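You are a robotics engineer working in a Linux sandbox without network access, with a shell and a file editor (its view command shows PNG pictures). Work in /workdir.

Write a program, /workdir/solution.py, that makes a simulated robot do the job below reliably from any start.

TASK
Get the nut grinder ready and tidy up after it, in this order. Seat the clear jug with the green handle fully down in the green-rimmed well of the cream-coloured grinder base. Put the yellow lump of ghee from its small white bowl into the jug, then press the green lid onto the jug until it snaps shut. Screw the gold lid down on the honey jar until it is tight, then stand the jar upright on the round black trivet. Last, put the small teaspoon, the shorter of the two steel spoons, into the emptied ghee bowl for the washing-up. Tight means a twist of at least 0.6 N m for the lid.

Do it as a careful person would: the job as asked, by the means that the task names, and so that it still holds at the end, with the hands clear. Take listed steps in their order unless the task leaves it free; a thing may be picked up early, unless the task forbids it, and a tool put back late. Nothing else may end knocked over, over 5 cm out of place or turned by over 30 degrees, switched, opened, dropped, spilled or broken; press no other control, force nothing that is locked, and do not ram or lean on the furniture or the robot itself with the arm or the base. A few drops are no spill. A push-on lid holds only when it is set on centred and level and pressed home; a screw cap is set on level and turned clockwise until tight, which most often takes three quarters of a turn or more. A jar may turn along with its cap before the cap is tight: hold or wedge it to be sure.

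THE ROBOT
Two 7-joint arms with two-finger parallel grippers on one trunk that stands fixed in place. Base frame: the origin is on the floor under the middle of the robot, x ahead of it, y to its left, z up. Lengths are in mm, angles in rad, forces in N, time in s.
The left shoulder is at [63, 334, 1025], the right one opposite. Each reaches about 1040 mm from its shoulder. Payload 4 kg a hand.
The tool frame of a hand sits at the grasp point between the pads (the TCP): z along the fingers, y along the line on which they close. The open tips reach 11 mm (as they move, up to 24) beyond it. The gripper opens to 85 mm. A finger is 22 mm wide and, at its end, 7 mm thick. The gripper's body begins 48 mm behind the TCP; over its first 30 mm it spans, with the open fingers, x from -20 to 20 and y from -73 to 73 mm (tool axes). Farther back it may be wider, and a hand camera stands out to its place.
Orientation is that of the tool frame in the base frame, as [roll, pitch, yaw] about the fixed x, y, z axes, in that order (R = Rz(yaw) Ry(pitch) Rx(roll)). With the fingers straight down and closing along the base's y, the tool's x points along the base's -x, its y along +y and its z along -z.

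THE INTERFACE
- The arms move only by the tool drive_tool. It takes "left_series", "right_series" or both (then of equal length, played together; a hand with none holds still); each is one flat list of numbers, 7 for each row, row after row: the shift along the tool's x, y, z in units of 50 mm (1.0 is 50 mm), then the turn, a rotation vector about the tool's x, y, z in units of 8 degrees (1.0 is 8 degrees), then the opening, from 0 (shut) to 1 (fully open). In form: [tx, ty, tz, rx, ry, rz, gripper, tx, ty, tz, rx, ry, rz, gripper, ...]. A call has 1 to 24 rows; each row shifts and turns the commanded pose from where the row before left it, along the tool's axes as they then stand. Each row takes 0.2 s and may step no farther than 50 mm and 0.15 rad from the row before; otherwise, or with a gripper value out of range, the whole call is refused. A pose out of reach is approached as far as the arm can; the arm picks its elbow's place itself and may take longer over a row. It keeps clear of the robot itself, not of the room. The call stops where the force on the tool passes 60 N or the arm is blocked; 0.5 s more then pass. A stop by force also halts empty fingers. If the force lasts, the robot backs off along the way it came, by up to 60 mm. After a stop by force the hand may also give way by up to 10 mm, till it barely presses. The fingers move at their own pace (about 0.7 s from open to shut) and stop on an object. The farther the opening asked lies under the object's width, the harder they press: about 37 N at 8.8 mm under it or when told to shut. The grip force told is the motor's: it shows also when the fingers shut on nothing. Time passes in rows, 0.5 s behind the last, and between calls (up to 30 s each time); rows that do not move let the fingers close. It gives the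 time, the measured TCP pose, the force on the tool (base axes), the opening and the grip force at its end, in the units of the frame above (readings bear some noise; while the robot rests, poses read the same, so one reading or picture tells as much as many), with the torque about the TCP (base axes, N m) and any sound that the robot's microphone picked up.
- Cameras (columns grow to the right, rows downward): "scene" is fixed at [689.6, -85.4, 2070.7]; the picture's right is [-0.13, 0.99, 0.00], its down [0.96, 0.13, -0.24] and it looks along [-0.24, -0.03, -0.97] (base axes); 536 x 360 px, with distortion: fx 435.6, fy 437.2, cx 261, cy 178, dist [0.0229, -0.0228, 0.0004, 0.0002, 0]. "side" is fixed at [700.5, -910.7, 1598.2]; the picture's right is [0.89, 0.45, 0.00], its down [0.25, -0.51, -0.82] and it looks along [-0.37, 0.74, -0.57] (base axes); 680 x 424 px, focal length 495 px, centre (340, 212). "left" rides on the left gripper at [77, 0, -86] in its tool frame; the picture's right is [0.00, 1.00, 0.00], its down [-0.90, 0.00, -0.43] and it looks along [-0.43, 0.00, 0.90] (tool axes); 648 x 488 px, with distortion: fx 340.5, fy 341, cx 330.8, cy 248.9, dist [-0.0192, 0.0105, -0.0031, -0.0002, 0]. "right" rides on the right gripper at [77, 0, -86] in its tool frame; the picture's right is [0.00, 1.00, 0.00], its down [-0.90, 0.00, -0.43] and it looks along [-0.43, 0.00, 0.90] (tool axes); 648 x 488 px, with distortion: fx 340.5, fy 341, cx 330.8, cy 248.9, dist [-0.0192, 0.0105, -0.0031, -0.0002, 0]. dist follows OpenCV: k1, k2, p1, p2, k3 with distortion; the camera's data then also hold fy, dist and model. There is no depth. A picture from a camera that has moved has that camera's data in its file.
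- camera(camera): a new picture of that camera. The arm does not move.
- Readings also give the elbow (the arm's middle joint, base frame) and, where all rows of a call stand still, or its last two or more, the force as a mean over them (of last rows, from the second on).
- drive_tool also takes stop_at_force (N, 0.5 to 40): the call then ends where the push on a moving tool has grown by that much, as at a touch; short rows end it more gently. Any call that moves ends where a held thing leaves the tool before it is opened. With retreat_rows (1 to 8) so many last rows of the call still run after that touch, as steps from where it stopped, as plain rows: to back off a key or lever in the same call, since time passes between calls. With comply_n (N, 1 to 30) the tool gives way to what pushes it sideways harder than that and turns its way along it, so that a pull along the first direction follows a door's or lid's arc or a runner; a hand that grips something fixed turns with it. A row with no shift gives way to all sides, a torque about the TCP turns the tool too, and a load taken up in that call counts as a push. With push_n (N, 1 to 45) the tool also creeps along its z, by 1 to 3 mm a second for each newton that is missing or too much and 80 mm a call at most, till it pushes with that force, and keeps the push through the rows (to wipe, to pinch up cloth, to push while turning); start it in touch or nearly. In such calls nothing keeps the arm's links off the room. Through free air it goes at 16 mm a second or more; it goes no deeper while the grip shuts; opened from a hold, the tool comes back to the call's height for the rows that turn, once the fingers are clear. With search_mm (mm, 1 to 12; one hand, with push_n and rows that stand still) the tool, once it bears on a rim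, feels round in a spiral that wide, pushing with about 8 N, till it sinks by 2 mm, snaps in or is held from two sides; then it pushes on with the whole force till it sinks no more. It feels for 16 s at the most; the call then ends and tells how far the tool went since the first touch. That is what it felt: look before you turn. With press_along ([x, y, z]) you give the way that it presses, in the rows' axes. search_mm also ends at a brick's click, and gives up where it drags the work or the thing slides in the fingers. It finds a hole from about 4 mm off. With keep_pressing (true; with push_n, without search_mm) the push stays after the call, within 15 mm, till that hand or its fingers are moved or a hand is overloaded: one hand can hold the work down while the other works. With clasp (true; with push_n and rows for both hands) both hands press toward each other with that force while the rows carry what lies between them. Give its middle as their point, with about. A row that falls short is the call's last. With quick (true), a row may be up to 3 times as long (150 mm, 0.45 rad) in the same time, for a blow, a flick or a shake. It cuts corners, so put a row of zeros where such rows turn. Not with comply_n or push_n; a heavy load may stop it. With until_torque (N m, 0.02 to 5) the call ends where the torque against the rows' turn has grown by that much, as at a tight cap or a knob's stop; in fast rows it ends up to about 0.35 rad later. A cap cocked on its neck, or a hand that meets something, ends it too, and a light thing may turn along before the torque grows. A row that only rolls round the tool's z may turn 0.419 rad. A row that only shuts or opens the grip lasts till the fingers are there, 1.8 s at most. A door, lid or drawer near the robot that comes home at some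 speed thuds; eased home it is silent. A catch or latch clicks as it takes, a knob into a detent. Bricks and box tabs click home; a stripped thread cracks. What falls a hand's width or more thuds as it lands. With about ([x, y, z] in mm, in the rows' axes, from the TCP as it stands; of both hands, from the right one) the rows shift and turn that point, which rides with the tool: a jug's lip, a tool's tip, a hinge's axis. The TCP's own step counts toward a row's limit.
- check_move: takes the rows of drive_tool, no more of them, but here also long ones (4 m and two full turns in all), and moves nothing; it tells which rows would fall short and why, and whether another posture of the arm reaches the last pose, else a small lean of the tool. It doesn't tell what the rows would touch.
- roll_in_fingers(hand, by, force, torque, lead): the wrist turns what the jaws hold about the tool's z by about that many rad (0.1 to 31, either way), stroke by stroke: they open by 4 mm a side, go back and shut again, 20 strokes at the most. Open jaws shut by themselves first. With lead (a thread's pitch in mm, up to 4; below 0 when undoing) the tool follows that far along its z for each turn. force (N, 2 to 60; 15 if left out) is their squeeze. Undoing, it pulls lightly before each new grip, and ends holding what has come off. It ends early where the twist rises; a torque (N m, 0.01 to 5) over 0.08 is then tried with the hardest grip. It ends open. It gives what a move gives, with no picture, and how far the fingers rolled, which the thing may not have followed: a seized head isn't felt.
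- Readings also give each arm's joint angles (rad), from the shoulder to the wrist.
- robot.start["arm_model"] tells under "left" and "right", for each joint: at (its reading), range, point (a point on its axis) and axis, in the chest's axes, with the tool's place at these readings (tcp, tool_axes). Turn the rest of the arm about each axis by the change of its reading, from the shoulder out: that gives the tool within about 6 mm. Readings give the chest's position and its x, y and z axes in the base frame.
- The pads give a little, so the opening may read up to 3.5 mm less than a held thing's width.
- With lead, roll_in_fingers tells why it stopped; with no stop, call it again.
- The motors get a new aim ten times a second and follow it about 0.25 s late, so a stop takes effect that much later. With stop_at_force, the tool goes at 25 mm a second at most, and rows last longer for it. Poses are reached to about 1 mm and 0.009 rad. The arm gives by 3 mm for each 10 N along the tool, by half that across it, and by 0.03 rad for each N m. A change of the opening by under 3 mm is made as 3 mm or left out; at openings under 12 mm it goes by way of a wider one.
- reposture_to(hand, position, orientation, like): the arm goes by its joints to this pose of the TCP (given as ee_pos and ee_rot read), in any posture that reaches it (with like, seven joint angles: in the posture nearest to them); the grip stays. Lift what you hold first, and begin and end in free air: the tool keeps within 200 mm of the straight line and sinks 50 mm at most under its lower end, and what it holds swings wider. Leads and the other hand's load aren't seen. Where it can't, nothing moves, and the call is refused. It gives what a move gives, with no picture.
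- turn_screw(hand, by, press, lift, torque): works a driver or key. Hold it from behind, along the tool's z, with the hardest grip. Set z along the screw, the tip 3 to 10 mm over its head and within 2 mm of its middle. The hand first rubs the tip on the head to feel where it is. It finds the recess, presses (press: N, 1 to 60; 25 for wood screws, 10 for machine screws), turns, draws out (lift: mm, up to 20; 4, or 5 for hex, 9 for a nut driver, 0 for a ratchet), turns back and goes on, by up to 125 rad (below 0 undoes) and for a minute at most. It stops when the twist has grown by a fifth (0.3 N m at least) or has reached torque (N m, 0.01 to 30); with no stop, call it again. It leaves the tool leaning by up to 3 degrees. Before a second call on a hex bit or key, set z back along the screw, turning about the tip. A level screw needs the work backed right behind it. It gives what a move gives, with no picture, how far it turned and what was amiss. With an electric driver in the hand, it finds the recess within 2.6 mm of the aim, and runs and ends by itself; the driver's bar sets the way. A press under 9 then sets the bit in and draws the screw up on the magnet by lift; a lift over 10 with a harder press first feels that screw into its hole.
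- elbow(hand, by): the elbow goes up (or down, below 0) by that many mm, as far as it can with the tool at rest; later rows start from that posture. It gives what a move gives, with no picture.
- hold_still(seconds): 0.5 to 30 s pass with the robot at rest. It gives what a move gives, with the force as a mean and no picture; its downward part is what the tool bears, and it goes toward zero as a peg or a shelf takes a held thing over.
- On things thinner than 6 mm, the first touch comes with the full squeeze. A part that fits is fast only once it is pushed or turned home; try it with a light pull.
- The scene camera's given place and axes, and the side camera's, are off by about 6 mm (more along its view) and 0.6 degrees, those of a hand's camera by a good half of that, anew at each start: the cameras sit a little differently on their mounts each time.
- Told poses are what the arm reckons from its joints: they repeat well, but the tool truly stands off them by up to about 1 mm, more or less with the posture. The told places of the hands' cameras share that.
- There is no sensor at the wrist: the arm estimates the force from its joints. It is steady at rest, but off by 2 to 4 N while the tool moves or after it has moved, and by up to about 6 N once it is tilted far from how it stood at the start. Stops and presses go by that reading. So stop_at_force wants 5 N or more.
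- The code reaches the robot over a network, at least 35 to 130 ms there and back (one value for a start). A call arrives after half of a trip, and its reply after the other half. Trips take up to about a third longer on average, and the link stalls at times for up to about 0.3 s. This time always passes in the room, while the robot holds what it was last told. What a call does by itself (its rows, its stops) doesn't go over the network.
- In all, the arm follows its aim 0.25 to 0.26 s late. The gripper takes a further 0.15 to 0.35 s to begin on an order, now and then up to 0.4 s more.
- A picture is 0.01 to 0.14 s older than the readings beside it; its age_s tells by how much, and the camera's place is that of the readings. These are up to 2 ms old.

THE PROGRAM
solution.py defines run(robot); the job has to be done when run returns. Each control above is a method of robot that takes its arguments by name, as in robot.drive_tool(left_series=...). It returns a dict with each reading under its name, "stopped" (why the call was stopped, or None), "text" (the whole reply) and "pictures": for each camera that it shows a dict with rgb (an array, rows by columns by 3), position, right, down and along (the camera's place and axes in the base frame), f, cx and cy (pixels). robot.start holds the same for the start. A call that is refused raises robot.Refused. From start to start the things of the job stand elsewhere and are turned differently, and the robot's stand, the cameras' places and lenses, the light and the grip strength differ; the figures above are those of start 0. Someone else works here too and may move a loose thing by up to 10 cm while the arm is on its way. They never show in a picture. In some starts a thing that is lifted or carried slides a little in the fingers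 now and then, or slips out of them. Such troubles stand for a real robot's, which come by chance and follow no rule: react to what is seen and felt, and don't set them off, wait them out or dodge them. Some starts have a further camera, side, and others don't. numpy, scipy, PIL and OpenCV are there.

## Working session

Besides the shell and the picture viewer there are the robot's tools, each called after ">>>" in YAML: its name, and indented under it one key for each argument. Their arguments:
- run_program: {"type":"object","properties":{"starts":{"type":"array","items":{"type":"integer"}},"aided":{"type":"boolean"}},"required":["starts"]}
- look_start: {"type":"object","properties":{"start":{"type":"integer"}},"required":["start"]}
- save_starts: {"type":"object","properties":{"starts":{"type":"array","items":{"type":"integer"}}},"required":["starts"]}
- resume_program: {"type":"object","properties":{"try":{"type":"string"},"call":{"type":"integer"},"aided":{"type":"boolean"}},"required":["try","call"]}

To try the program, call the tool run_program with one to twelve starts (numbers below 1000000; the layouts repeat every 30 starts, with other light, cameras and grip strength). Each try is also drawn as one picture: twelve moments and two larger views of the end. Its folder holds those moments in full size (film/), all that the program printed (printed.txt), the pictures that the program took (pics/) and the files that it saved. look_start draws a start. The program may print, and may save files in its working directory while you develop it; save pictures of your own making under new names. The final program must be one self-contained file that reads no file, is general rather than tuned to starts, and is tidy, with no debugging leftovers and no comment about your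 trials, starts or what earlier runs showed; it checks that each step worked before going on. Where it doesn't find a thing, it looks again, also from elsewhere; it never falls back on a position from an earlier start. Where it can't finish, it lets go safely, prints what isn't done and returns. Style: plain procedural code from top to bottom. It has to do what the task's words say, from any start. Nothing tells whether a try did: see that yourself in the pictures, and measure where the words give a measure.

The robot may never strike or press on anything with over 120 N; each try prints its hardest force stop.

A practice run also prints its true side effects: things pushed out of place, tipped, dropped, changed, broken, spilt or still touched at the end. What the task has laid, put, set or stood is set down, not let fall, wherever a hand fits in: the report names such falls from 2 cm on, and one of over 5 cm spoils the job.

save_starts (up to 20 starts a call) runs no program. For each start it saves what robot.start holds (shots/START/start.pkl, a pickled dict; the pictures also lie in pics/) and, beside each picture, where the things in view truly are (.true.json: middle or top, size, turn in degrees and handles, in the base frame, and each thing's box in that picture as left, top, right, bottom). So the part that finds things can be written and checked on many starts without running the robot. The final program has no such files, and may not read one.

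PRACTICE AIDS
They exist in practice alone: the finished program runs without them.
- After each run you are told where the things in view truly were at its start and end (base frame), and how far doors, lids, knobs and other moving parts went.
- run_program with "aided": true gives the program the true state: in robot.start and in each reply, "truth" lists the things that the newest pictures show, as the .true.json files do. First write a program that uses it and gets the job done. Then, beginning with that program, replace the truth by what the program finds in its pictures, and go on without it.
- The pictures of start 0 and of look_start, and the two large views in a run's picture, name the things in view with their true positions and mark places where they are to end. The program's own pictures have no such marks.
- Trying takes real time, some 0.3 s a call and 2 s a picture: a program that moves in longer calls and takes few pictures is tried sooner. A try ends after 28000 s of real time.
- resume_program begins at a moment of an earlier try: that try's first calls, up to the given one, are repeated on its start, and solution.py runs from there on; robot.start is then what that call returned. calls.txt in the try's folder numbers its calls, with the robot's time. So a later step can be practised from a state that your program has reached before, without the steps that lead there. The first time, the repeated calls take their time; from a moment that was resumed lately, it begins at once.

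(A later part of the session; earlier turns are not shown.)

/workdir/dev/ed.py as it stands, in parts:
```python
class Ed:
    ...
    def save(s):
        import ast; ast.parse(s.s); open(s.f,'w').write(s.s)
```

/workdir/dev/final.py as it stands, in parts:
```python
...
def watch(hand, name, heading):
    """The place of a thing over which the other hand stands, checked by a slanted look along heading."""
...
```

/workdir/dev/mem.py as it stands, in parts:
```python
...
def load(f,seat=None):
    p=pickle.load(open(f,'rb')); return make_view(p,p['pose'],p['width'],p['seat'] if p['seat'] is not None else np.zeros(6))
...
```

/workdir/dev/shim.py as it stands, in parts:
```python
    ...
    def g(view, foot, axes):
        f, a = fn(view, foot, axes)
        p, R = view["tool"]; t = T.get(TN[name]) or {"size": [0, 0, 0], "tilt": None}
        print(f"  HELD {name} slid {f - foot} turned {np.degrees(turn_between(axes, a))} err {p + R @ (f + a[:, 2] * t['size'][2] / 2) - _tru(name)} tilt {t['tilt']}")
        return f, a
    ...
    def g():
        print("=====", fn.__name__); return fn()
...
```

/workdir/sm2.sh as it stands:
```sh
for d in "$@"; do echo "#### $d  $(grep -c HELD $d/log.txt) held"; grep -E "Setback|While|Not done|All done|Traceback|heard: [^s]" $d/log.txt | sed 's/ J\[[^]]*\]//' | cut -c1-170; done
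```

>>> run_program:
  starts: [122,126,127,129,134,136,137,138,142,143]
  aided: true

```text
start 122: the program ran to its end; ended at 626 s after 322 calls; force stops 0; side effects: none; picture: runs/032_start122/film.png
truly, at the start (base frame, mm): grinder jug middle [520.0, -278.0, 955.0], turned 90.0 degrees; grinder well top [430.0, -90.0, 973.0], turned 90.0 degrees; ghee lump middle [534.0, 385.0, 919.0]; honey jar middle [295.0, 128.0, 948.0], turned 17.0 degrees; trivet middle [328.0, 392.0, 909.0], turned -80.0 degrees; teaspoon middle [580.0, -130.0, 907.0], turned 90.0 degrees; ghee bowl middle [535.0, 385.0, 925.0], turned 90.0 degrees; nut grinder plug middle [337.0, -280.0, 978.0], turned 90.0 degrees; nut grinder middle [443.0, -90.0, 944.0], turned 90.0 degrees; lid middle [410.0, 210.0, 907.0], turned 90.0 degrees; nut grinder cord middle [372.0, -228.0, 910.0]; pulse key middle [519.0, -90.0, 931.0], slid to -0.0 (shut 0.0, open 2.0); pumpkin seed bowl middle [540.0, 269.0, 925.0], turned 90.0 degrees; grinder beater middle [520.0, -298.0, 916.0], turned to 0.0 degrees (shut 0.0, open 360.0); cashew bowl middle [596.0, 168.0, 925.0], turned 90.0 degrees; grinder lid middle [570.0, 30.0, 918.0], turned 90.0 degrees
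truly, at the end (base frame, mm): grinder jug middle [408.0, -85.0, 1029.0], turned 166.0 degrees; grinder well top [430.0, -90.0, 973.0], turned 90.0 degrees; ghee lump middle [428.0, -92.0, 1018.0]; honey jar middle [328.0, 394.0, 966.0], turned 17.0 degrees; trivet middle [328.0, 392.0, 909.0], turned -80.0 degrees; teaspoon middle [555.0, 421.0, 942.0], turned -119.0 degrees; ghee bowl middle [537.0, 386.0, 925.0], turned 95.0 degrees; lid middle [328.0, 394.0, 1011.0], turned 52.0 degrees; nut grinder plug middle [337.0, -280.0, 978.0], turned 90.0 degrees; side plate middle [430.0, -500.0, 910.0], turned 90.0 degrees; nut grinder cord middle [372.0, -228.0, 910.0]; pumpkin seed bowl middle [540.0, 269.0, 925.0], turned 90.0 degrees; grinder lid middle [429.0, -91.0, 1093.0], turned 88.0 degrees; date middle [607.0, 313.0, 941.0], turned 90.0 degrees; wooden spatula middle [590.0, 595.0, 906.0], turned 178.0 degrees; cardamom bowl middle [636.0, 442.0, 925.0], turned 90.0 degrees
truly, parts that move: pulse key slides from 0 (shut) to 2 (open) mm: -0 at the start, -0 to -0 on the way, -0 at the end; grinder beater turns from 0 (shut) to 360 (open) degrees: 0 at the start, 0 to 0.5 on the way, 0.3 at the end; kitchen scale tare button slides from 0 (shut) to 2 (open) mm: -0 at the start, -0 to -0 on the way, -0 at the end

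start 126: the program ran to its end; ended at 2221 s after 1173 calls; force stops 0; side effects: honey jar tipped; picture: runs/032_start126/film.png
truly, at the start (base frame, mm): grinder jug middle [520.0, -328.0, 955.0], turned 90.0 degrees; grinder well top [430.0, -140.0, 973.0], turned 90.0 degrees; ghee lump middle [534.0, 335.0, 919.0]; honey jar middle [433.0, 23.0, 948.0], turned 31.0 degrees; trivet middle [352.0, 317.0, 909.0], turned -2.0 degrees; teaspoon middle [580.0, -180.0, 907.0], turned 90.0 degrees; ghee bowl middle [535.0, 335.0, 925.0], turned 90.0 degrees; nut grinder plug middle [337.0, -330.0, 978.0], turned 90.0 degrees; nut grinder middle [443.0, -140.0, 944.0], turned 90.0 degrees; nut grinder cord middle [372.0, -278.0, 910.0]; lid middle [410.0, 160.0, 907.0], turned 90.0 degrees; pulse key middle [519.0, -140.0, 931.0], slid to -0.0 (shut 0.0, open 2.0); pumpkin seed bowl middle [540.0, 219.0, 925.0], turned 90.0 degrees; grinder beater middle [520.0, -348.0, 916.0], turned to 0.0 degrees (shut 0.0, open 360.0); cashew bowl middle [596.0, 118.0, 925.0], turned 90.0 degrees; date middle [624.0, 229.0, 947.0], turned 87.0 degrees
truly, at the end (base frame, mm): grinder jug middle [409.0, -134.0, 1029.0], turned 165.0 degrees; grinder well top [430.0, -140.0, 973.0], turned 90.0 degrees; ghee lump middle [451.0, -121.0, 1000.0]; honey jar middle [387.0, 79.0, 935.0], turned 7.0 degrees; trivet middle [348.0, 367.0, 909.0], turned -4.0 degrees; teaspoon middle [580.0, -180.0, 907.0], turned 90.0 degrees; ghee bowl middle [536.0, 336.0, 925.0], turned 90.0 degrees; nut grinder plug middle [337.0, -330.0, 978.0], turned 90.0 degrees; side plate middle [430.0, -550.0, 910.0], turned 90.0 degrees; nut grinder cord middle [372.0, -278.0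, 910.0]; grinder lid middle [430.0, -140.0, 1093.0], turned 84.0 degrees; wooden spatula middle [590.0, 545.0, 906.0], turned 178.0 degrees; cardamom bowl middle [636.0, 392.0, 925.0], turned 90.0 degrees; pumpkin seed bowl middle [545.0, 218.0, 925.0], turned 97.0 degrees; date middle [608.0, 263.0, 941.0], turned 90.0 degrees; date middle [629.0, 297.0, 937.0], turned 35.0 degrees
truly, parts that move: pulse key slides from 0 (shut) to 2 (open) mm: -0 at the start, -0 to -0 on the way, -0 at the end; grinder beater turns from 0 (shut) to 360 (open) degrees: 0 at the start, -14.5 to 0 on the way, -14.5 at the end

start 127: the program ran to its end; ended at 660 s after 339 calls; force stops 0; side effects: none; picture: runs/032_start127/film.png
truly, at the start (base frame, mm): grinder jug middle [520.0, -328.0, 955.0], turned 90.0 degrees; grinder well top [430.0, -140.0, 973.0], turned 90.0 degrees; ghee lump middle [534.0, 335.0, 919.0]; honey jar middle [295.0, 140.0, 948.0], turned 55.0 degrees; trivet middle [340.0, 335.0, 909.0], turned -38.0 degrees; teaspoon middle [580.0, -180.0, 907.0], turned 90.0 degrees; ghee bowl middle [535.0, 335.0, 925.0], turned 90.0 degrees; nut grinder plug middle [337.0, -330.0, 978.0], turned 90.0 degrees; nut grinder middle [443.0, -140.0, 944.0], turned 90.0 degrees; lid middle [410.0, 160.0, 907.0], turned 90.0 degrees; nut grinder cord middle [372.0, -278.0, 910.0]; pulse key middle [519.0, -140.0, 931.0], slid to -0.0 (shut 0.0, open 2.0); pumpkin seed bowl middle [540.0, 219.0, 925.0], turned 90.0 degrees; cashew bowl middle [596.0, 118.0, 925.0], turned 90.0 degrees; grinder beater middle [520.0, -348.0, 916.0], turned to 0.0 degrees (shut 0.0, open 360.0); date middle [624.0, 229.0, 947.0], turned 87.0 degrees
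truly, at the end (base frame, mm): grinder jug middle [411.0, -135.0, 1029.0], turned 164.0 degrees; grinder well top [430.0, -140.0, 973.0], turned 90.0 degrees; ghee lump middle [438.0, -119.0, 1003.0]; honey jar middle [341.0, 333.0, 966.0], turned 58.0 degrees; trivet middle [340.0, 335.0, 909.0], turned -37.0 degrees; teaspoon middle [568.0, 373.0, 945.0], turned -131.0 degrees; ghee bowl middle [535.0, 337.0, 925.0], turned 85.0 degrees; lid middle [341.0, 333.0, 1011.0], turned 62.0 degrees; nut grinder plug middle [337.0, -330.0, 978.0], turned 90.0 degrees; side plate middle [430.0, -550.0, 910.0], turned 90.0 degrees; nut grinder cord middle [372.0, -278.0, 910.0]; grinder lid middle [431.0, -140.0, 1093.0], turned 86.0 degrees; wooden spatula middle [590.0, 545.0, 906.0], turned 178.0 degrees; cardamom bowl middle [636.0, 392.0, 925.0], turned 90.0 degrees; pumpkin seed bowl middle [540.0, 219.0, 925.0], turned 90.0 degrees; date middle [607.0, 263.0, 941.0], turned 90.0 degrees
truly, parts that move: pulse key slides from 0 (shut) to 2 (open) mm: -0 at the start, -0 to -0 on the way, -0 at the end; grinder beater turns from 0 (shut) to 360 (open) degrees: 0 at the start, -0.6 to 0 on the way, -0.6 at the end; kitchen scale tare button slides from 0 (shut) to 2 (open) mm: -0 at the start, -0 to -0 on the way, -0 at the end

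start 129: the program ran to its end; ended at 633 s after 311 calls; force stops 0; side effects: none; picture: runs/032_start129/film.png
truly, at the start (base frame, mm): grinder jug middle [520.0, -328.0, 955.0], turned 90.0 degrees; grinder well top [430.0, -140.0, 973.0], turned 90.0 degrees; ghee lump middle [534.0, 336.0, 919.0]; honey jar middle [394.0, 4.0, 948.0], turned -4.0 degrees; trivet middle [345.0, 358.0, 909.0], turned -174.0 degrees; teaspoon middle [580.0, -180.0, 907.0], turned 90.0 degrees; ghee bowl middle [535.0, 335.0, 925.0], turned 90.0 degrees; nut grinder plug middle [337.0, -330.0, 978.0], turned 90.0 degrees; lid middle [410.0, 160.0, 907.0], turned 90.0 degrees; nut grinder middle [443.0, -140.0, 944.0], turned 90.0 degrees; nut grinder cord middle [372.0, -278.0, 910.0]; pumpkin seed bowl middle [540.0, 219.0, 925.0], turned 90.0 degrees; pulse key middle [519.0, -140.0, 931.0], slid to -0.0 (shut 0.0, open 2.0); cashew bowl middle [596.0, 118.0, 925.0], turned 90.0 degrees; grinder lid middle [570.0, -20.0, 918.0], turned 90.0 degrees; date middle [624.0, 229.0, 947.0], turned 87.0 degrees
truly, at the end (base frame, mm): grinder jug middle [410.0, -136.0, 1029.0], turned 167.0 degrees; grinder well top [430.0, -140.0, 973.0], turned 90.0 degrees; ghee lump middle [437.0, -119.0, 1003.0]; honey jar middle [347.0, 359.0, 966.0], turned -8.0 degrees; trivet middle [345.0, 358.0, 909.0], turned -174.0 degrees; teaspoon middle [563.0, 373.0, 943.0], turned -127.0 degrees; ghee bowl middle [535.0, 337.0, 925.0], turned 88.0 degrees; lid middle [347.0, 359.0, 1011.0], turned 84.0 degrees; nut grinder plug middle [337.0, -330.0, 978.0], turned 90.0 degrees; side plate middle [430.0, -550.0, 910.0], turned 90.0 degrees; nut grinder cord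 middle [372.0, -278.0, 910.0]; grinder lid middle [431.0, -140.0, 1093.0], turned 86.0 degrees; wooden spatula middle [590.0, 545.0, 906.0], turned 178.0 degrees; grinder beater middle [430.0, -140.0, 990.0], turned to -0.6 degrees (shut 0.0, open 360.0); cardamom bowl middle [636.0, 392.0, 925.0], turned 90.0 degrees; pumpkin seed bowl middle [540.0, 219.0, 925.0], turned 90.0 degrees
truly, parts that move: pulse key slides from 0 (shut) to 2 (open) mm: -0 at the start, -0 to -0 on the way, -0 at the end; grinder beater turns from 0 (shut) to 360 (open) degrees: 0 at the start, -0.7 to 0.1 on the way, -0.6 at the end; kitchen scale tare button slides from 0 (shut) to 2 (open) mm: -0 at the start, -0 to -0 on the way, -0 at the end

start 134: the program ran to its end; ended at 644 s after 331 calls; force stops 0; side effects: none; picture: runs/032_start134/film.png
truly, at the start (base frame, mm): grinder jug middle [520.0, -278.0, 955.0], turned 90.0 degrees; grinder well top [430.0, -90.0, 973.0], turned 90.0 degrees; ghee lump middle [534.0, 386.0, 919.0]; honey jar middle [315.0, 249.0, 948.0], turned 102.0 degrees; trivet middle [338.0, 416.0, 909.0], turned 166.0 degrees; teaspoon middle [580.0, -130.0, 907.0], turned 90.0 degrees; ghee bowl middle [535.0, 385.0, 925.0], turned 90.0 degrees; nut grinder plug middle [337.0, -280.0, 978.0], turned 90.0 degrees; nut grinder middle [443.0, -90.0, 944.0], turned 90.0 degrees; lid middle [410.0, 210.0, 907.0], turned 90.0 degrees; nut grinder cord middle [372.0, -228.0, 910.0]; pulse key middle [519.0, -90.0, 931.0], slid to -0.0 (shut 0.0, open 2.0); pumpkin seed bowl middle [540.0, 269.0, 925.0], turned 90.0 degrees; grinder beater middle [520.0, -298.0, 916.0], turned to 0.0 degrees (shut 0.0, open 360.0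); cashew bowl middle [596.0, 168.0, 925.0], turned 90.0 degrees; grinder lid middle [570.0, 30.0, 918.0], turned 90.0 degrees
truly, at the end (base frame, mm): grinder jug middle [411.0, -85.0, 1029.0], turned 165.0 degrees; grinder well top [430.0, -90.0, 973.0], turned 90.0 degrees; ghee lump middle [405.0, -113.0, 1001.0]; honey jar middle [338.0, 415.0, 966.0], turned 102.0 degrees; trivet middle [338.0, 416.0, 909.0], turned 166.0 degrees; teaspoon middle [554.0, 418.0, 941.0], turned -121.0 degrees; ghee bowl middle [536.0, 386.0, 925.0], turned 92.0 degrees; lid middle [338.0, 415.0, 1011.0], turned 128.0 degrees; nut grinder plug middle [337.0, -280.0, 978.0], turned 90.0 degrees; side plate middle [430.0, -500.0, 910.0], turned 90.0 degrees; nut grinder cord middle [372.0, -228.0, 910.0]; pumpkin seed bowl middle [540.0, 269.0, 925.0], turned 90.0 degrees; date middle [607.0, 313.0, 941.0], turned 90.0 degrees; grinder lid middle [431.0, -90.0, 1093.0], turned 88.0 degrees; wooden spatula middle [590.0, 595.0, 906.0], turned 178.0 degrees; cardamom bowl middle [636.0, 442.0, 925.0], turned 90.0 degrees
truly, parts that move: pulse key slides from 0 (shut) to 2 (open) mm: -0 at the start, -0 to -0 on the way, -0 at the end; grinder beater turns from 0 (shut) to 360 (open) degrees: 0 at the start, -4.2 to 0 on the way, -4.2 at the end; kitchen scale tare button slides from 0 (shut) to 2 (open) mm: -0 at the start, -0 to -0 on the way, -0 at the end

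start 136: the program ran to its end; ended at 603 s after 319 calls; force stops 0; side effects: none; picture: runs/032_start136/film.png
truly, at the start (base frame, mm): grinder jug middle [520.0, -328.0, 955.0], turned 90.0 degrees; grinder well top [430.0, -140.0, 973.0], turned 90.0 degrees; ghee lump middle [534.0, 335.0, 919.0]; honey jar middle [295.0, 65.0, 948.0], turned 5.0 degrees; trivet middle [338.0, 318.0, 909.0], turned 155.0 degrees; teaspoon middle [580.0, -180.0, 907.0], turned 90.0 degrees; ghee bowl middle [535.0, 335.0, 925.0], turned 90.0 degrees; lid middle [410.0, 160.0, 907.0], turned 90.0 degrees; nut grinder plug middle [337.0, -330.0, 978.0], turned 90.0 degrees; nut grinder middle [443.0, -140.0, 944.0], turned 90.0 degrees; pumpkin seed bowl middle [540.0, 219.0, 925.0], turned 90.0 degrees; nut grinder cord middle [372.0, -278.0, 910.0]; pulse key middle [519.0, -140.0, 931.0], slid to -0.0 (shut 0.0, open 2.0); cashew bowl middle [596.0, 118.0, 925.0], turned 90.0 degrees; grinder lid middle [570.0, -20.0, 918.0], turned 90.0 degrees; date middle [624.0, 229.0, 947.0], turned 87.0 degrees
truly, at the end (base frame, mm): grinder jug middle [408.0, -134.0, 1029.0], turned 165.0 degrees; grinder well top [430.0, -140.0, 973.0], turned 90.0 degrees; ghee lump middle [454.0, -116.0, 997.0]; honey jar middle [337.0, 315.0, 966.0], turned 4.0 degrees; trivet middle [338.0, 318.0, 909.0], turned 155.0 degrees; teaspoon middle [565.0, 365.0, 942.0], turned -133.0 degrees; ghee bowl middle [536.0, 337.0, 925.0], turned 82.0 degrees; lid middle [337.0, 315.0, 1011.0], turned 57.0 degrees; nut grinder plug middle [337.0, -330.0, 978.0], turned 90.0 degrees; side plate middle [430.0, -550.0, 910.0], turned 90.0 degrees; nut grinder cord middle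 [372.0, -278.0, 910.0]; grinder lid middle [429.0, -140.0, 1093.0], turned 84.0 degrees; wooden spatula middle [590.0, 545.0, 906.0], turned 178.0 degrees; cardamom bowl middle [636.0, 392.0, 925.0], turned 90.0 degrees; pumpkin seed bowl middle [540.0, 219.0, 925.0], turned 90.0 degrees; date middle [607.0, 263.0, 941.0], turned 90.0 degrees
truly, parts that move: pulse key slides from 0 (shut) to 2 (open) mm: -0 at the start, -0 to -0 on the way, -0 at the end; grinder beater turns from 0 (shut) to 360 (open) degrees: 0 at the start, -0.2 to 0 on the way, -0.2 at the end; kitchen scale tare button slides from 0 (shut) to 2 (open) mm: -0 at the start, -0 to -0 on the way, -0 at the end

start 137: the program ran to its end; ended at 594 s after 314 calls; force stops 0; side effects: none; picture: runs/032_start137/film.png
truly, at the start (base frame, mm): grinder jug middle [520.0, -328.0, 955.0], turned 90.0 degrees; grinder well top [430.0, -140.0, 973.0], turned 90.0 degrees; ghee lump middle [534.0, 335.0, 919.0]; honey jar middle [424.0, 48.0, 948.0], turned -6.0 degrees; trivet middle [341.0, 319.0, 909.0], turned -106.0 degrees; teaspoon middle [580.0, -180.0, 907.0], turned 90.0 degrees; ghee bowl middle [535.0, 335.0, 925.0], turned 90.0 degrees; nut grinder plug middle [337.0, -330.0, 978.0], turned 90.0 degrees; nut grinder middle [443.0, -140.0, 944.0], turned 90.0 degrees; lid middle [410.0, 160.0, 907.0], turned 90.0 degrees; nut grinder cord middle [372.0, -278.0, 910.0]; pulse key middle [519.0, -140.0, 931.0], slid to -0.0 (shut 0.0, open 2.0); pumpkin seed bowl middle [540.0, 219.0, 925.0], turned 90.0 degrees; cashew bowl middle [596.0, 118.0, 925.0], turned 90.0 degrees; date middle [624.0, 229.0, 947.0], turned 87.0 degrees; grinder beater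 middle [520.0, -348.0, 916.0], turned to 0.0 degrees (shut 0.0, open 360.0)
truly, at the end (base frame, mm): grinder jug middle [410.0, -135.0, 1029.0], turned 166.0 degrees; grinder well top [430.0, -140.0, 973.0], turned 90.0 degrees; ghee lump middle [451.0, -121.0, 999.0]; honey jar middle [341.0, 319.0, 966.0], turned -13.0 degrees; trivet middle [341.0, 319.0, 909.0], turned -106.0 degrees; teaspoon middle [556.0, 370.0, 942.0], turned -120.0 degrees; ghee bowl middle [537.0, 335.0, 925.0], turned 96.0 degrees; lid middle [341.0, 319.0, 1011.0], turned 84.0 degrees; nut grinder plug middle [337.0, -330.0, 978.0], turned 90.0 degrees; side plate middle [430.0, -550.0, 910.0], turned 90.0 degrees; nut grinder cord middle [372.0, -278.0, 910.0]; grinder lid middle [431.0, -141.0, 1093.0], turned 86.0 degrees; wooden spatula middle [590.0, 545.0, 906.0], turned 178.0 degrees; grinder beater middle [429.0, -140.0, 990.0], turned to -15.2 degrees (shut 0.0, open 360.0); cardamom bowl middle [636.0, 392.0, 925.0], turned 90.0 degrees; pumpkin seed bowl middle [540.0, 219.0, 925.0], turned 90.0 degrees
truly, parts that move: pulse key slides from 0 (shut) to 2 (open) mm: -0 at the start, -0 to -0 on the way, -0 at the end; grinder beater turns from 0 (shut) to 360 (open) degrees: 0 at the start, -15.2 to 0.7 on the way, -15.2 at the end; kitchen scale tare button slides from 0 (shut) to 2 (open) mm: -0 at the start, -0 to -0 on the way, -0 at the end

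start 138: the program ran to its end; ended at 622 s after 323 calls; force stops 0; side effects: none; picture: runs/032_start138/film.png
truly, at the start (base frame, mm): grinder jug middle [520.0, -328.0, 955.0], turned 90.0 degrees; grinder well top [430.0, -140.0, 973.0], turned 90.0 degrees; ghee lump middle [534.0, 335.0, 919.0]; honey jar middle [308.0, 125.0, 948.0], turned 73.0 degrees; trivet middle [374.0, 353.0, 909.0], turned 171.0 degrees; teaspoon middle [580.0, -180.0, 907.0], turned 90.0 degrees; ghee bowl middle [535.0, 335.0, 925.0], turned 90.0 degrees; nut grinder plug middle [337.0, -330.0, 978.0], turned 90.0 degrees; nut grinder middle [443.0, -140.0, 944.0], turned 90.0 degrees; lid middle [410.0, 160.0, 907.0], turned 90.0 degrees; nut grinder cord middle [372.0, -278.0, 910.0]; pulse key middle [519.0, -140.0, 931.0], slid to -0.0 (shut 0.0, open 2.0); pumpkin seed bowl middle [540.0, 219.0, 925.0], turned 90.0 degrees; cashew bowl middle [596.0, 118.0, 925.0], turned 90.0 degrees; grinder beater middle [520.0, -348.0, 916.0], turned to 0.0 degrees (shut 0.0, open 360.0); date middle [624.0, 229.0, 947.0], turned 87.0 degrees
truly, at the end (base frame, mm): grinder jug middle [408.0, -136.0, 1029.0], turned 165.0 degrees; grinder well top [430.0, -140.0, 973.0], turned 90.0 degrees; ghee lump middle [455.0, -124.0, 1001.0]; honey jar middle [375.0, 351.0, 966.0], turned 73.0 degrees; trivet middle [374.0, 353.0, 909.0], turned 171.0 degrees; teaspoon middle [557.0, 372.0, 942.0], turned -119.0 degrees; ghee bowl middle [538.0, 335.0, 925.0], turned 96.0 degrees; lid middle [375.0, 351.0, 1011.0], turned 69.0 degrees; nut grinder plug middle [337.0, -330.0, 978.0], turned 90.0 degrees; side plate middle [430.0, -550.0, 910.0], turned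 90.0 degrees; nut grinder cord middle [372.0, -278.0, 910.0]; grinder lid middle [429.0, -141.0, 1093.0], turned 86.0 degrees; wooden spatula middle [590.0, 545.0, 906.0], turned 178.0 degrees; grinder beater middle [427.0, -141.0, 990.0], turned to -7.8 degrees (shut 0.0, open 360.0); cardamom bowl middle [636.0, 392.0, 925.0], turned 89.0 degrees; pumpkin seed bowl middle [540.0, 219.0, 925.0], turned 90.0 degrees
truly, parts that move: pulse key slides from 0 (shut) to 2 (open) mm: -0 at the start, -0 to -0 on the way, -0 at the end; grinder beater turns from 0 (shut) to 360 (open) degrees: 0 at the start, -7.8 to 0 on the way, -7.8 at the end; kitchen scale tare button slides from 0 (shut) to 2 (open) mm: -0 at the start, -0 to -0 on the way, -0 at the end

start 142: the program ran to its end; ended at 721 s after 362 calls; force stops 0; side effects: none; picture: runs/032_start142/film.png
truly, at the start (base frame, mm): grinder jug middle [522.0, -351.0, 955.0], turned 89.0 degrees; grinder well top [430.0, -140.0, 973.0], turned 90.0 degrees; ghee lump middle [534.0, 335.0, 919.0]; honey jar middle [302.0, 120.0, 948.0], turned -8.0 degrees; trivet middle [352.0, 330.0, 909.0], turned 179.0 degrees; teaspoon middle [580.0, -180.0, 907.0], turned 90.0 degrees; ghee bowl middle [535.0, 335.0, 925.0], turned 90.0 degrees; nut grinder middle [443.0, -140.0, 944.0], turned 90.0 degrees; nut grinder plug middle [337.0, -330.0, 978.0], turned 90.0 degrees; lid middle [410.0, 160.0, 907.0], turned 90.0 degrees; nut grinder cord middle [372.0, -278.0, 910.0]; pulse key middle [519.0, -140.0, 931.0], slid to -0.0 (shut 0.0, open 2.0); pumpkin seed bowl middle [540.0, 219.0, 925.0], turned 90.0 degrees; cashew bowl middle [596.0, 118.0, 925.0], turned 90.0 degrees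; grinder lid middle [570.0, -20.0, 918.0], turned 90.0 degrees; date middle [624.0, 229.0, 947.0], turned 87.0 degrees
truly, at the end (base frame, mm): grinder jug middle [411.0, -134.0, 1029.0], turned 165.0 degrees; grinder well top [430.0, -140.0, 973.0], turned 90.0 degrees; ghee lump middle [457.0, -122.0, 1000.0]; honey jar middle [355.0, 329.0, 966.0], turned -1.0 degrees; trivet middle [352.0, 330.0, 909.0], turned 179.0 degrees; teaspoon middle [567.0, 367.0, 943.0], turned -134.0 degrees; ghee bowl middle [536.0, 337.0, 925.0], turned 81.0 degrees; lid middle [355.0, 329.0, 1011.0], turned 63.0 degrees; nut grinder plug middle [337.0, -330.0, 978.0], turned 90.0 degrees; side plate middle [430.0, -550.0, 910.0], turned 90.0 degrees; nut grinder cord middle [372.0, -278.0, 910.0]; grinder lid middle [431.0, -140.0, 1093.0], turned 86.0 degrees; wooden spatula middle [590.0, 545.0, 906.0], turned 178.0 degrees; cardamom bowl middle [636.0, 392.0, 925.0], turned 90.0 degrees; pumpkin seed bowl middle [540.0, 219.0, 925.0], turned 90.0 degrees; date middle [607.0, 263.0, 941.0], turned 90.0 degrees
truly, parts that move: pulse key slides from 0 (shut) to 2 (open) mm: -0 at the start, -0 to -0 on the way, -0 at the end; grinder beater turns from 0 (shut) to 360 (open) degrees: 0 at the start, -14.6 to 0 on the way, -14.6 at the end; kitchen scale tare button slides from 0 (shut) to 2 (open) mm: -0 at the start, -0 to -0 on the way, -0 at the end

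start 143: the program ran to its end; ended at 873 s after 516 calls; force stops 0; side effects: honey jar tipped; trivet was pushed out of place; picture: runs/032_start143/film.png
truly, at the start (base frame, mm): grinder jug middle [570.0, -328.0, 955.0], turned 90.0 degrees; grinder well top [480.0, -140.0, 973.0], turned 90.0 degrees; ghee lump middle [584.0, 335.0, 919.0]; honey jar middle [354.0, 78.0, 948.0], turned -70.0 degrees; trivet middle [382.0, 304.0, 909.0], turned 76.0 degrees; teaspoon middle [630.0, -180.0, 907.0], turned 90.0 degrees; ghee bowl middle [585.0, 335.0, 925.0], turned 90.0 degrees; lid middle [460.0, 160.0, 907.0], turned 90.0 degrees; side plate middle [480.0, -550.0, 910.0], turned 90.0 degrees; nut grinder plug middle [387.0, -330.0, 978.0], turned 90.0 degrees; pumpkin seed bowl middle [590.0, 219.0, 925.0], turned 90.0 degrees; nut grinder middle [493.0, -140.0, 944.0], turned 90.0 degrees; cashew bowl middle [646.0, 118.0, 925.0], turned 90.0 degrees; grinder lid middle [620.0, -20.0, 918.0], turned 90.0 degrees; pulse key middle [569.0, -140.0, 931.0], slid to -0.0 (shut 0.0, open 2.0); date middle [674.0, 229.0, 947.0], turned 87.0 degrees
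truly, at the end (base frame, mm): grinder jug middle [460.0, -133.0, 1029.0], turned 165.0 degrees; grinder well top [480.0, -140.0, 973.0], turned 90.0 degrees; ghee lump middle [484.0, -118.0, 1003.0]; honey jar middle [340.0, 70.0, 935.0], turned -176.0 degrees; trivet middle [390.0, 412.0, 909.0], turned 78.0 degrees; teaspoon middle [630.0, -180.0, 907.0], turned 90.0 degrees; ghee bowl middle [585.0, 335.0, 925.0], turned 90.0 degrees; nut grinder plug middle [387.0, -330.0, 978.0], turned 90.0 degrees; side plate middle [480.0, -550.0, 910.0], turned 90.0 degrees; nut grinder cord middle [422.0, -278.0, 910.0]; grinder lid middle [481.0, -139.0, 1093.0], turned 86.0 degrees; wooden spatula middle [640.0, 545.0, 906.0], turned 178.0 degrees; lid middle [341.0, 115.0, 935.0], turned 0.0 degrees; nut grinder middle [493.0, -140.0, 944.0], turned 90.0 degrees; pumpkin seed bowl middle [590.0, 219.0, 925.0], turned 90.0 degrees; cardamom bowl middle [686.0, 392.0, 925.0], turned 90.0 degrees
truly, parts that move: pulse key slides from 0 (shut) to 2 (open) mm: -0 at the start, -0 to -0 on the way, -0 at the end; grinder beater turns from 0 (shut) to 360 (open) degrees: 0 at the start, -0.3 to 0 on the way, -0.3 at the end
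```

```bash
cd /workdir; ls runs | tail -10 | tr '\n' ' '; sh sm2.sh runs/032_*
```

```text
032_start122 032_start126 032_start127 032_start129 032_start134 032_start136 032_start137 032_start138 032_start142 032_start143 #### runs/032_start122  3 held
All done.
#### runs/032_start126  3 held
Setback while trying to stand the jar on the trivet: the jar does not come to stand where it should
Setback while reaching for the jar: something bars the way to the jar
Setback while reaching for the jar: the gold lid is not to be seen
Setback while reaching for the jar: the gold lid is not to be seen
Setback while reaching for the jar: the gold lid is not to be seen
Setback while trying to stand the jar on the trivet: the jar cannot be taken
Setback while reaching for the jar: the jar is no longer where it was
Setback while reaching for the jar: the gold lid is not to be seen
Setback while reaching for the jar: the jar is no longer where it was
Setback while reaching for the jar: the gold lid is not to be seen
Setback while trying to stand the jar on the trivet: the jar cannot be taken
Setback while reaching for the jar: the gold lid is not to be seen
Setback while reaching for the jar: the jar is no longer where it was
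Setback while reaching for the jar: the jar is no longer where it was
Setback while reaching for the jar: the gold lid is not to be seen
Setback while trying to stand the jar on the trivet: the jar cannot be taken
Setback while trying to stand the jar on the trivet: the gold lid is not to be seen
Setback while reaching for the jar: the jar is no longer where it was
Setback while reaching for the jar: the gold lid is not to be seen
Setback while reaching for the jar: the gold lid is not to be seen
Setback while reaching for the jar: the gold lid is not to be seen
Setback while trying to stand the jar on the trivet: the jar cannot be taken
Setback while reaching for the jar: the gold lid is no longer where it was
Setback while reaching for the jar: the gold lid is not to be seen
Setback while reaching for the jar: the gold lid is not to be seen
Setback while reaching for the jar: the gold lid is not to be seen
Setback while trying to stand the jar on the trivet: the jar cannot be taken
Setback while reaching for the jar: the jar is no longer where it was
Setback while reaching for the jar: the gold lid is not to be seen
Setback while reaching for the jar: the gold lid is not to be seen
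Setback while reaching for the jar: the gold lid is not to be seen
Setback while trying to stand the jar on the trivet: the jar cannot be taken
Not done: stand the jar on the trivet; put the teaspoon into the ghee bowl
#### runs/032_start127  3 held
Setback while trying to put the teaspoon into the ghee bowl: stopped in row 4 (right hand): the held thing left the tool; the commanded pose is now the measured one
All done.
#### runs/032_start129  3 held
All done.
#### runs/032_start134  3 held
Setback while trying to put the teaspoon into the ghee bowl: stopped in row 5 (right hand): the held thing left the tool; the commanded pose is now the measured one
All done.
#### runs/032_start136  3 held
All done.
#### runs/032_start137  3 held
All done.
#### runs/032_start138  3 held
All done.
#### runs/032_start142  3 held
Setback while trying to stand the jar on the trivet: stopped in row 7 (left hand): the held thing left the tool; the commanded pose is now the measured one
While clearing the left hand: stopped in row 1 (left hand): the held thing left the tool; the commanded pose is now the measured one
All done.
#### runs/032_start143  3 held
Setback while trying to stand the jar on the trivet: the jar does not come to stand where it should
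Setback while trying to stand the jar on the trivet: the gold lid is not to be seen
Setback while trying to stand the jar on the trivet: the gold lid is not to be seen
Setback while trying to stand the jar on the trivet: the gold lid is not to be seen
Setback while trying to stand the jar on the trivet: the gold lid is not to be seen
Setback while trying to stand the jar on the trivet: the gold lid is not to be seen
Setback while trying to stand the jar on the trivet: the gold lid is not to be seen
Setback while trying to stand the jar on the trivet: the gold lid is not to be seen
Not done: stand the jar on the trivet; put the teaspoon into the ghee bowl
```

```bash
cd /workdir && f(){ sed 's/ J\[[^]]*\]//' | cut -c1-150; }; for s in 143 126; do echo "## $s"; awk '/===== stand_jar/{c++} c>=1' runs/032_start$s/log.txt | f | awk '/Setback/{n++; print; if(n==1) k=NR; next} {if(!k || NR<k+8) print}' | head -58 | awk 'NR<6 || NR>21' | grep -v "Setback while reach"; done; echo 142; grep -B8 -A10 -m1 Setback runs/032_start142/log.txt | f
```

```text
## 143
===== stand_jar
403.4 l n11 [322.3, 105.1, 1172.5] F[-0.7, -1.2, 0.9] w85.2 f0.1 tw-0.23 
  FIT look #51 gold lid [353.8  78.6] foot 87 turn 0 score 1.34 err [-0.2 -0.4]
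404.7 l n2 [268.8, 150.9, 1172.6] F[2.2, -1.7, -0.1] w85.2 f0.0 tw-0.17 
  FIT survey #52 gold lid [353.8  78.7] foot 87 turn 0 score 1.20 err [-0.2 -0.3]
  FIT close #58 gold lid [353.5  78.6] foot 87 turn 0 score 1.46 err [-0.5 -0.4]
452.9 l n19 [356.6, 154.9, 973.7] F[2.4, -2.2, 1.6] w85.2 f0.1 tw-0.04 
  FIT close #59 gold lid [353.5  78.7] foot 87 turn 0 score 1.47 err [-0.5 -0.3]
455.2 l n8 [355.0, 116.8, 959.7] F[1.5, -0.2, -0.4] w85.2 f0.0 tw-0.11 
  FIT close #60 gold lid [353.5  78.6] foot 87 turn 0 score 1.48 err [-0.5 -0.4]
457.8 l n9 [353.6, 79.8, 947.2] F[1.4, 0.1, -0.3] w85.2 f0.1 tw-0.19 
  FIT close #61 gold lid [353.5  78.6] foot 87 turn 0 score 1.48 err [-0.5 -0.4]
459.9 l n1 [353.9, 79.9, 946.4] F[2.0, -0.1, 0.6] w67.2 f38.7 tw-0.03 
463.1 r n13 [350.2, -459.3, 1200.8] F[-0.7, 0.3, 0.6] w85.2 f0.0 tw-0.11 
464.7 l n5 [353.5, 80.3, 986.7] F[-0.5, -1.9, -0.3] w62.0 f3.3 tw-0.08 
467.9 l n13 [382.7, 304.4, 986.9] F[0.0, -6.6, 1.4] w58.4 f30.5 tw-0.09 
472.4 r n16 [291.2, 120.7, 1164.7] F[0.5, 0.9, 1.5] w85.2 f0.0 tw-0.06 
  FIT close #62 trivet [386.7 302.1] foot 0 turn 0 score 0.20 err [  0.7 -56.9]
  FIT look #62 trivet [385.7 357.6] foot 0 turn 0 score 0.61 err [-0.3 -1.4]
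477.4 r n16 [350.8, -458.8, 1200.7] F[-2.1, -1.3, 0.3] w85.2 f0.1 tw-0.14 
478.1 l n1 [383.0, 304.4, 986.9] F[-0.3, -7.0, -0.2] w58.4 f38.2 tw-0.14 
479.6 l n4 [386.0, 358.4, 987.2] F[0.8, -6.3, -0.2] w58.4 f38.2 tw-0.22 
480.9 l n20 [386.3, 358.1, 987.1] F[0.9, -3.2, -1.5] w58.4 f38.0 tw-0.23 ['stopped in row 3 (left hand): the force on the tool changed by as much as w
Setback while trying to stand the jar on the trivet: the jar does not come to stand where it should
484.5 l n15 [353.5, 81.5, 986.8] F[-0.2, 2.7, 3.0] w58.4 f38.7 tw-0.34 
485.2 l n1 [353.5, 78.6, 986.6] F[0.3, 2.6, 5.7] w58.4 f38.1 tw-0.28 
486.4 l n1 [352.9, 78.0, 985.7] F[-0.2, -0.2, -2.8] w58.4 f38.4 tw-0.03 ['stopped in row 1 (left hand): the force on the tool changed by as much as wa
487.7 l n1 [353.5, 78.0, 985.8] F[0.3, -1.5, -0.5] w85.2 f0.0 tw-0.07 
489.2 l n4 [356.4, 134.3, 1006.7] F[0.7, -2.0, -1.7] w85.2 f0.2 tw-0.17 
490.8 l n4 [356.6, 134.3, 1165.3] F[0.0, -2.5, -1.0] w85.2 f0.1 tw-0.17 
494.8 l n16 [351.6, 459.2, 1200.2] F[-1.3, -1.6, -0.4] w85.2 f0.0 tw-0.31 
Setback while trying to stand the jar on the trivet: the gold lid is not to be seen
Setback while trying to stand the jar on the trivet: the gold lid is not to be seen
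Setback while trying to stand the jar on the trivet: the gold lid is not to be seen
Setback while trying to stand the jar on the trivet: the gold lid is not to be seen
Setback while trying to stand the jar on the trivet: the gold lid is not to be seen
Setback while trying to stand the jar on the trivet: the gold lid is not to be seen
Setback while trying to stand the jar on the trivet: the gold lid is not to be seen
## 126
===== stand_jar
400.9 l n10 [354.5, 117.0, 1172.9] F[0.1, -0.1, 0.1] w84.7 f0.1 tw0.15 
  FIT look #51 gold lid [389.1  91.6] foot 87 turn 0 score 1.42 err [0.1 0.6]
402.4 l n2 [297.5, 157.4, 1172.9] F[1.3, -0.8, -0.1] w84.7 f0.1 tw0.21 
  FIT survey #52 gold lid [389.2  91.6] foot 87 turn 0 score 1.28 err [0.2 0.6]
  FIT close #58 gold lid [388.6  90.7] foot 87 turn 0 score 1.47 err [-0.4 -0.3]
448.5 l n18 [381.9, 164.7, 974.4] F[2.8, 0.3, 1.1] w84.7 f0.2 tw0.25 
  FIT close #59 gold lid [388.5  90.6] foot 87 turn 0 score 1.47 err [-0.5 -0.4]
450.9 l n9 [384.8, 127.6, 960.9] F[3.8, 1.3, 1.3] w84.7 f0.0 tw0.41 
  FIT close #60 gold lid [388.6  90.7] foot 87 turn 0 score 1.48 err [-0.4 -0.3]
453.2 l n8 [388.0, 90.0, 947.8] F[2.2, 0.7, 1.8] w84.7 f0.0 tw0.26 
  FIT close #61 gold lid [388.6  90.8] foot 87 turn 0 score 1.49 err [-0.4 -0.2]
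455.3 l n1 [388.6, 90.6, 948.0] F[2.2, 0.6, 1.6] w67.1 f34.8 tw0.25 
458.3 r n12 [350.0, -460.9, 1199.3] F[-0.1, -0.2, 0.8] w85.1 f0.0 tw0.26 
460.3 l n5 [388.8, 90.1, 987.1] F[2.9, 0.0, 3.7] w60.7 f34.8 tw0.30 
463.9 l n13 [351.0, 316.3, 986.3] F[3.2, -3.5, 0.3] w58.1 f33.9 tw0.24 
467.8 r n16 [266.6, 132.6, 1164.4] F[-0.6, -0.9, -0.6] w85.1 f0.0 tw0.30 
  FIT close #62 trivet [350.1 315.3] foot 0 turn 0 score 0.17 err [  2.1 -51.7]
  FIT look #62 trivet [348.6 369.2] foot 0 turn 0 score 0.46 err [0.6 2.2]
471.9 r n16 [350.6, -460.7, 1199.0] F[0.0, -0.8, 0.5] w85.1 f0.1 tw0.29 
472.6 l n1 [351.2, 316.5, 986.4] F[2.7, -3.7, -0.2] w58.1 f33.3 tw0.33 
473.4 l n1 [351.2, 316.5, 986.4] F[2.7, -3.5, -0.1] w58.1 f33.1 tw0.34 
474.6 l n20 [351.4, 315.3, 985.4] F[3.3, -3.8, 0.2] w58.1 f33.3 tw0.28 ['stopped in row 4 (left hand): the force on the tool changed by as much as was
Setback while trying to stand the jar on the trivet: the jar does not come to stand where it should
477.6 l n12 [387.5, 90.4, 986.9] F[1.2, 1.2, 0.2] w58.1 f33.2 tw0.30 
478.6 l n1 [388.2, 91.4, 986.6] F[3.1, 1.1, -0.8] w58.1 f32.7 tw0.24 ['stopped in row 1 (left hand): the force on the tool changed by as much as was a
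479.8 l n1 [388.3, 91.4, 986.7] F[2.7, 0.4, 1.3] w85.1 f0.1 tw0.26 
480.9 l n3 [382.9, 146.9, 1007.2] F[3.4, 0.6, 1.2] w85.1 f0.1 tw0.34 
482.3 l n4 [382.4, 147.1, 1164.8] F[4.1, -0.3, 1.2] w85.1 f0.1 tw0.38 
485.6 l n14 [348.7, 461.5, 1199.8] F[3.0, 1.6, 1.4] w85.1 f0.0 tw0.30 
490.1 l n18 [610.5, 587.7, 1198.6] F[0.7, -2.1, -1.0] w85.1 f0.1 tw0.04 
Setback while trying to stand the jar on the trivet: the jar cannot be taken
Setback while trying to stand the jar on the trivet: the jar cannot be taken
142
497.9 l n8 [308.7, 157.5, 960.9] F[-1.4, -1.9, 1.4] w85.1 f0.0 tw0.07 
  FIT close #60 gold lid [302.  120.7] foot 87 turn 0 score 1.40 err [-0.  -0.3]
500.4 l n8 [302.3, 120.4, 947.2] F[-0.7, -1.8, 1.8] w85.1 f0.0 tw0.14 
  FIT close #61 gold lid [302.  120.7] foot 87 turn 0 score 1.42 err [ 0.  -0.3]
502.8 l n1 [302.3, 120.7, 947.0] F[-1.7, -1.9, 1.4] w69.2 f44.0 tw0.07 
506.2 r n14 [350.6, -461.1, 1199.3] F[1.1, 0.7, -1.1] w85.1 f0.0 tw0.01 
507.9 l n5 [303.0, 120.9, 985.2] F[-0.6, -0.7, -5.9] w69.2 f44.3 tw0.03 
509.9 l n12 [331.0, 234.9, 985.2] F[0.5, -0.8, 1.1] w58.3 f1.5 tw0.01 ['stopped in row 7 (left hand): the held thing left the tool; the commanded pose
Setback while trying to stand the jar on the trivet: stopped in row 7 (left hand): the held thing left the tool; the commanded pose is now the measure
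511.8 l n6 [301.9, 121.0, 985.7] F[-1.0, 0.5, 2.2] w0.0 f34.9 tw-0.06 
512.8 l n1 [301.9, 121.3, 973.8] F[0.1, 0.6, 1.9] w0.0 f34.7 tw0.06 ['stopped in row 1 (left hand): the held thing left the tool; the commanded pose i
While clearing the left hand: stopped in row 1 (left hand): the held thing left the tool; the commanded pose is now the measured one
514.2 l n4 [312.5, 177.2, 994.6] F[-0.5, -3.4, 0.8] w0.0 f36.7 tw0.09 
515.7 l n4 [311.3, 177.2, 1165.4] F[-0.2, -0.4, 2.1] w0.0 f36.5 tw0.13 
520.0 l n18 [349.8, 460.1, 1199.1] F[0.2, -2.7, 0.8] w0.0 f36.5 tw-0.06 
524.6 l n18 [611.1, 586.6, 1196.9] F[-0.1, 0.9, 2.3] w0.0 f36.7 tw0.02 
  POSTURE left [-0.358, 0.021, 0.07, 1.342, -0.003, 1.775, 0.007]
===== stand_jar
535.2 l n10 [257.3, 158.3, 1180.6] F[-1.2, -0.1, 2.0] w0.0 f35.7 tw-0.08 
```

```bash
cd /workdir && f(){ sed 's/ J\[[^]]*\]//' | cut -c1-130; }; for s in 127 134; do grep -B4 -m1 Setback runs/032_start$s/log.txt | f; grep "FIT look.*teaspoon" runs/032_start$s/log.txt; done; grep "FIT.*gold lid" runs/032_start142/log.txt | tail -22 | cut -c1-90 | awk 'NR%3==0'; python3 - <<'E'
import pickle,glob,numpy as np
from PIL import Image
fs=[sorted(glob.glob(f'runs/032_start{s}/*watch.pkl'))[0] for s in (143,126,137,138)]
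ims=[pickle.load(open(f,'rb'))['rgb'] for f in fs]
Image.fromarray(np.vstack([np.hstack(ims[:2]),np.hstack(ims[2:])])).resize((1000,753)).save('/tmp/g.png')
E
```

```text
  FIT close #69 teaspoon [ 579.8 -179.7] foot 0 turn 90 score 1.17 err [-0.2  0.3]
585.8 r n1 [580.9, -175.3, 926.1] F[0.2, -2.7, 1.8] w5.9 f34.7 tw-0.10 
587.0 r n3 [580.7, -175.6, 956.8] F[1.3, -0.1, -0.6] w5.9 f35.2 tw-0.13 
588.2 r n7 [580.8, -175.6, 1048.8] F[0.9, -0.7, -0.8] w0.0 f27.9 tw-0.05 ['stopped in row 4 (right hand): the held thing left the 
Setback while trying to put the teaspoon into the ghee bowl: stopped in row 4 (right hand): the held thing left the tool; the comm
  FIT look #67 teaspoon [ 580.5 -180.5] foot 0 turn 90 score 1.36 err [ 0.5 -0.5]
  FIT look #71 teaspoon [ 580.7 -183.5] foot 0 turn 90 score 1.38 err [ 0.7 -0.5]
  FIT close #69 teaspoon [ 579.8 -129.8] foot 0 turn 90 score 1.10 err [-0.2  0.2]
567.5 r n1 [579.3, -124.8, 924.7] F[-1.8, -0.2, 2.3] w5.9 f33.9 tw-0.02 
568.7 r n3 [579.2, -125.2, 955.3] F[-0.6, -0.2, -1.3] w5.9 f34.2 tw-0.04 
570.3 r n7 [579.6, -124.7, 1092.4] F[0.7, -0.3, 1.0] w0.0 f29.2 tw-0.05 ['stopped in row 5 (right hand): the held thing left the t
Setback while trying to put the teaspoon into the ghee bowl: stopped in row 5 (right hand): the held thing left the tool; the comm
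  FIT look #67 teaspoon [ 579.4 -129.7] foot 0 turn 90 score 1.33 err [-0.6  0.3]
  FIT look #71 teaspoon [ 576.2 -219.8] foot 0 turn 88 score 1.34 err [-0.8  0.2]
  FIT look #72 teaspoon [ 576.1 -219.8] foot 0 turn 88 score 1.38 err [-0.9  0.2]
  FIT survey #55 gold lid [302.  120.6] foot 87 turn 0 score 1.38 err [ 0.  -0.4]
  FIT close #58 gold lid [302.1 120.7] foot 87 turn 0 score 1.38 err [ 0.1 -0.3]
  FIT close #61 gold lid [302.  120.7] foot 87 turn 0 score 1.42 err [ 0.  -0.3]
  FIT survey #64 gold lid [296.8  65.1] foot 87 turn 0 score 1.34 err [ 0.8 -0.9]
  FIT look #68 gold lid [295.4  66.4] foot 87 turn 0 score 1.38 err [-0.6  0.4]
  FIT close #71 gold lid [295.4  65.8] foot 87 turn 0 score 1.39 err [-0.6 -0.2]
  FIT look #75 gold lid [357.2 329.3] foot 105 turn 0 score 1.38 err [2.2 0.3]
```

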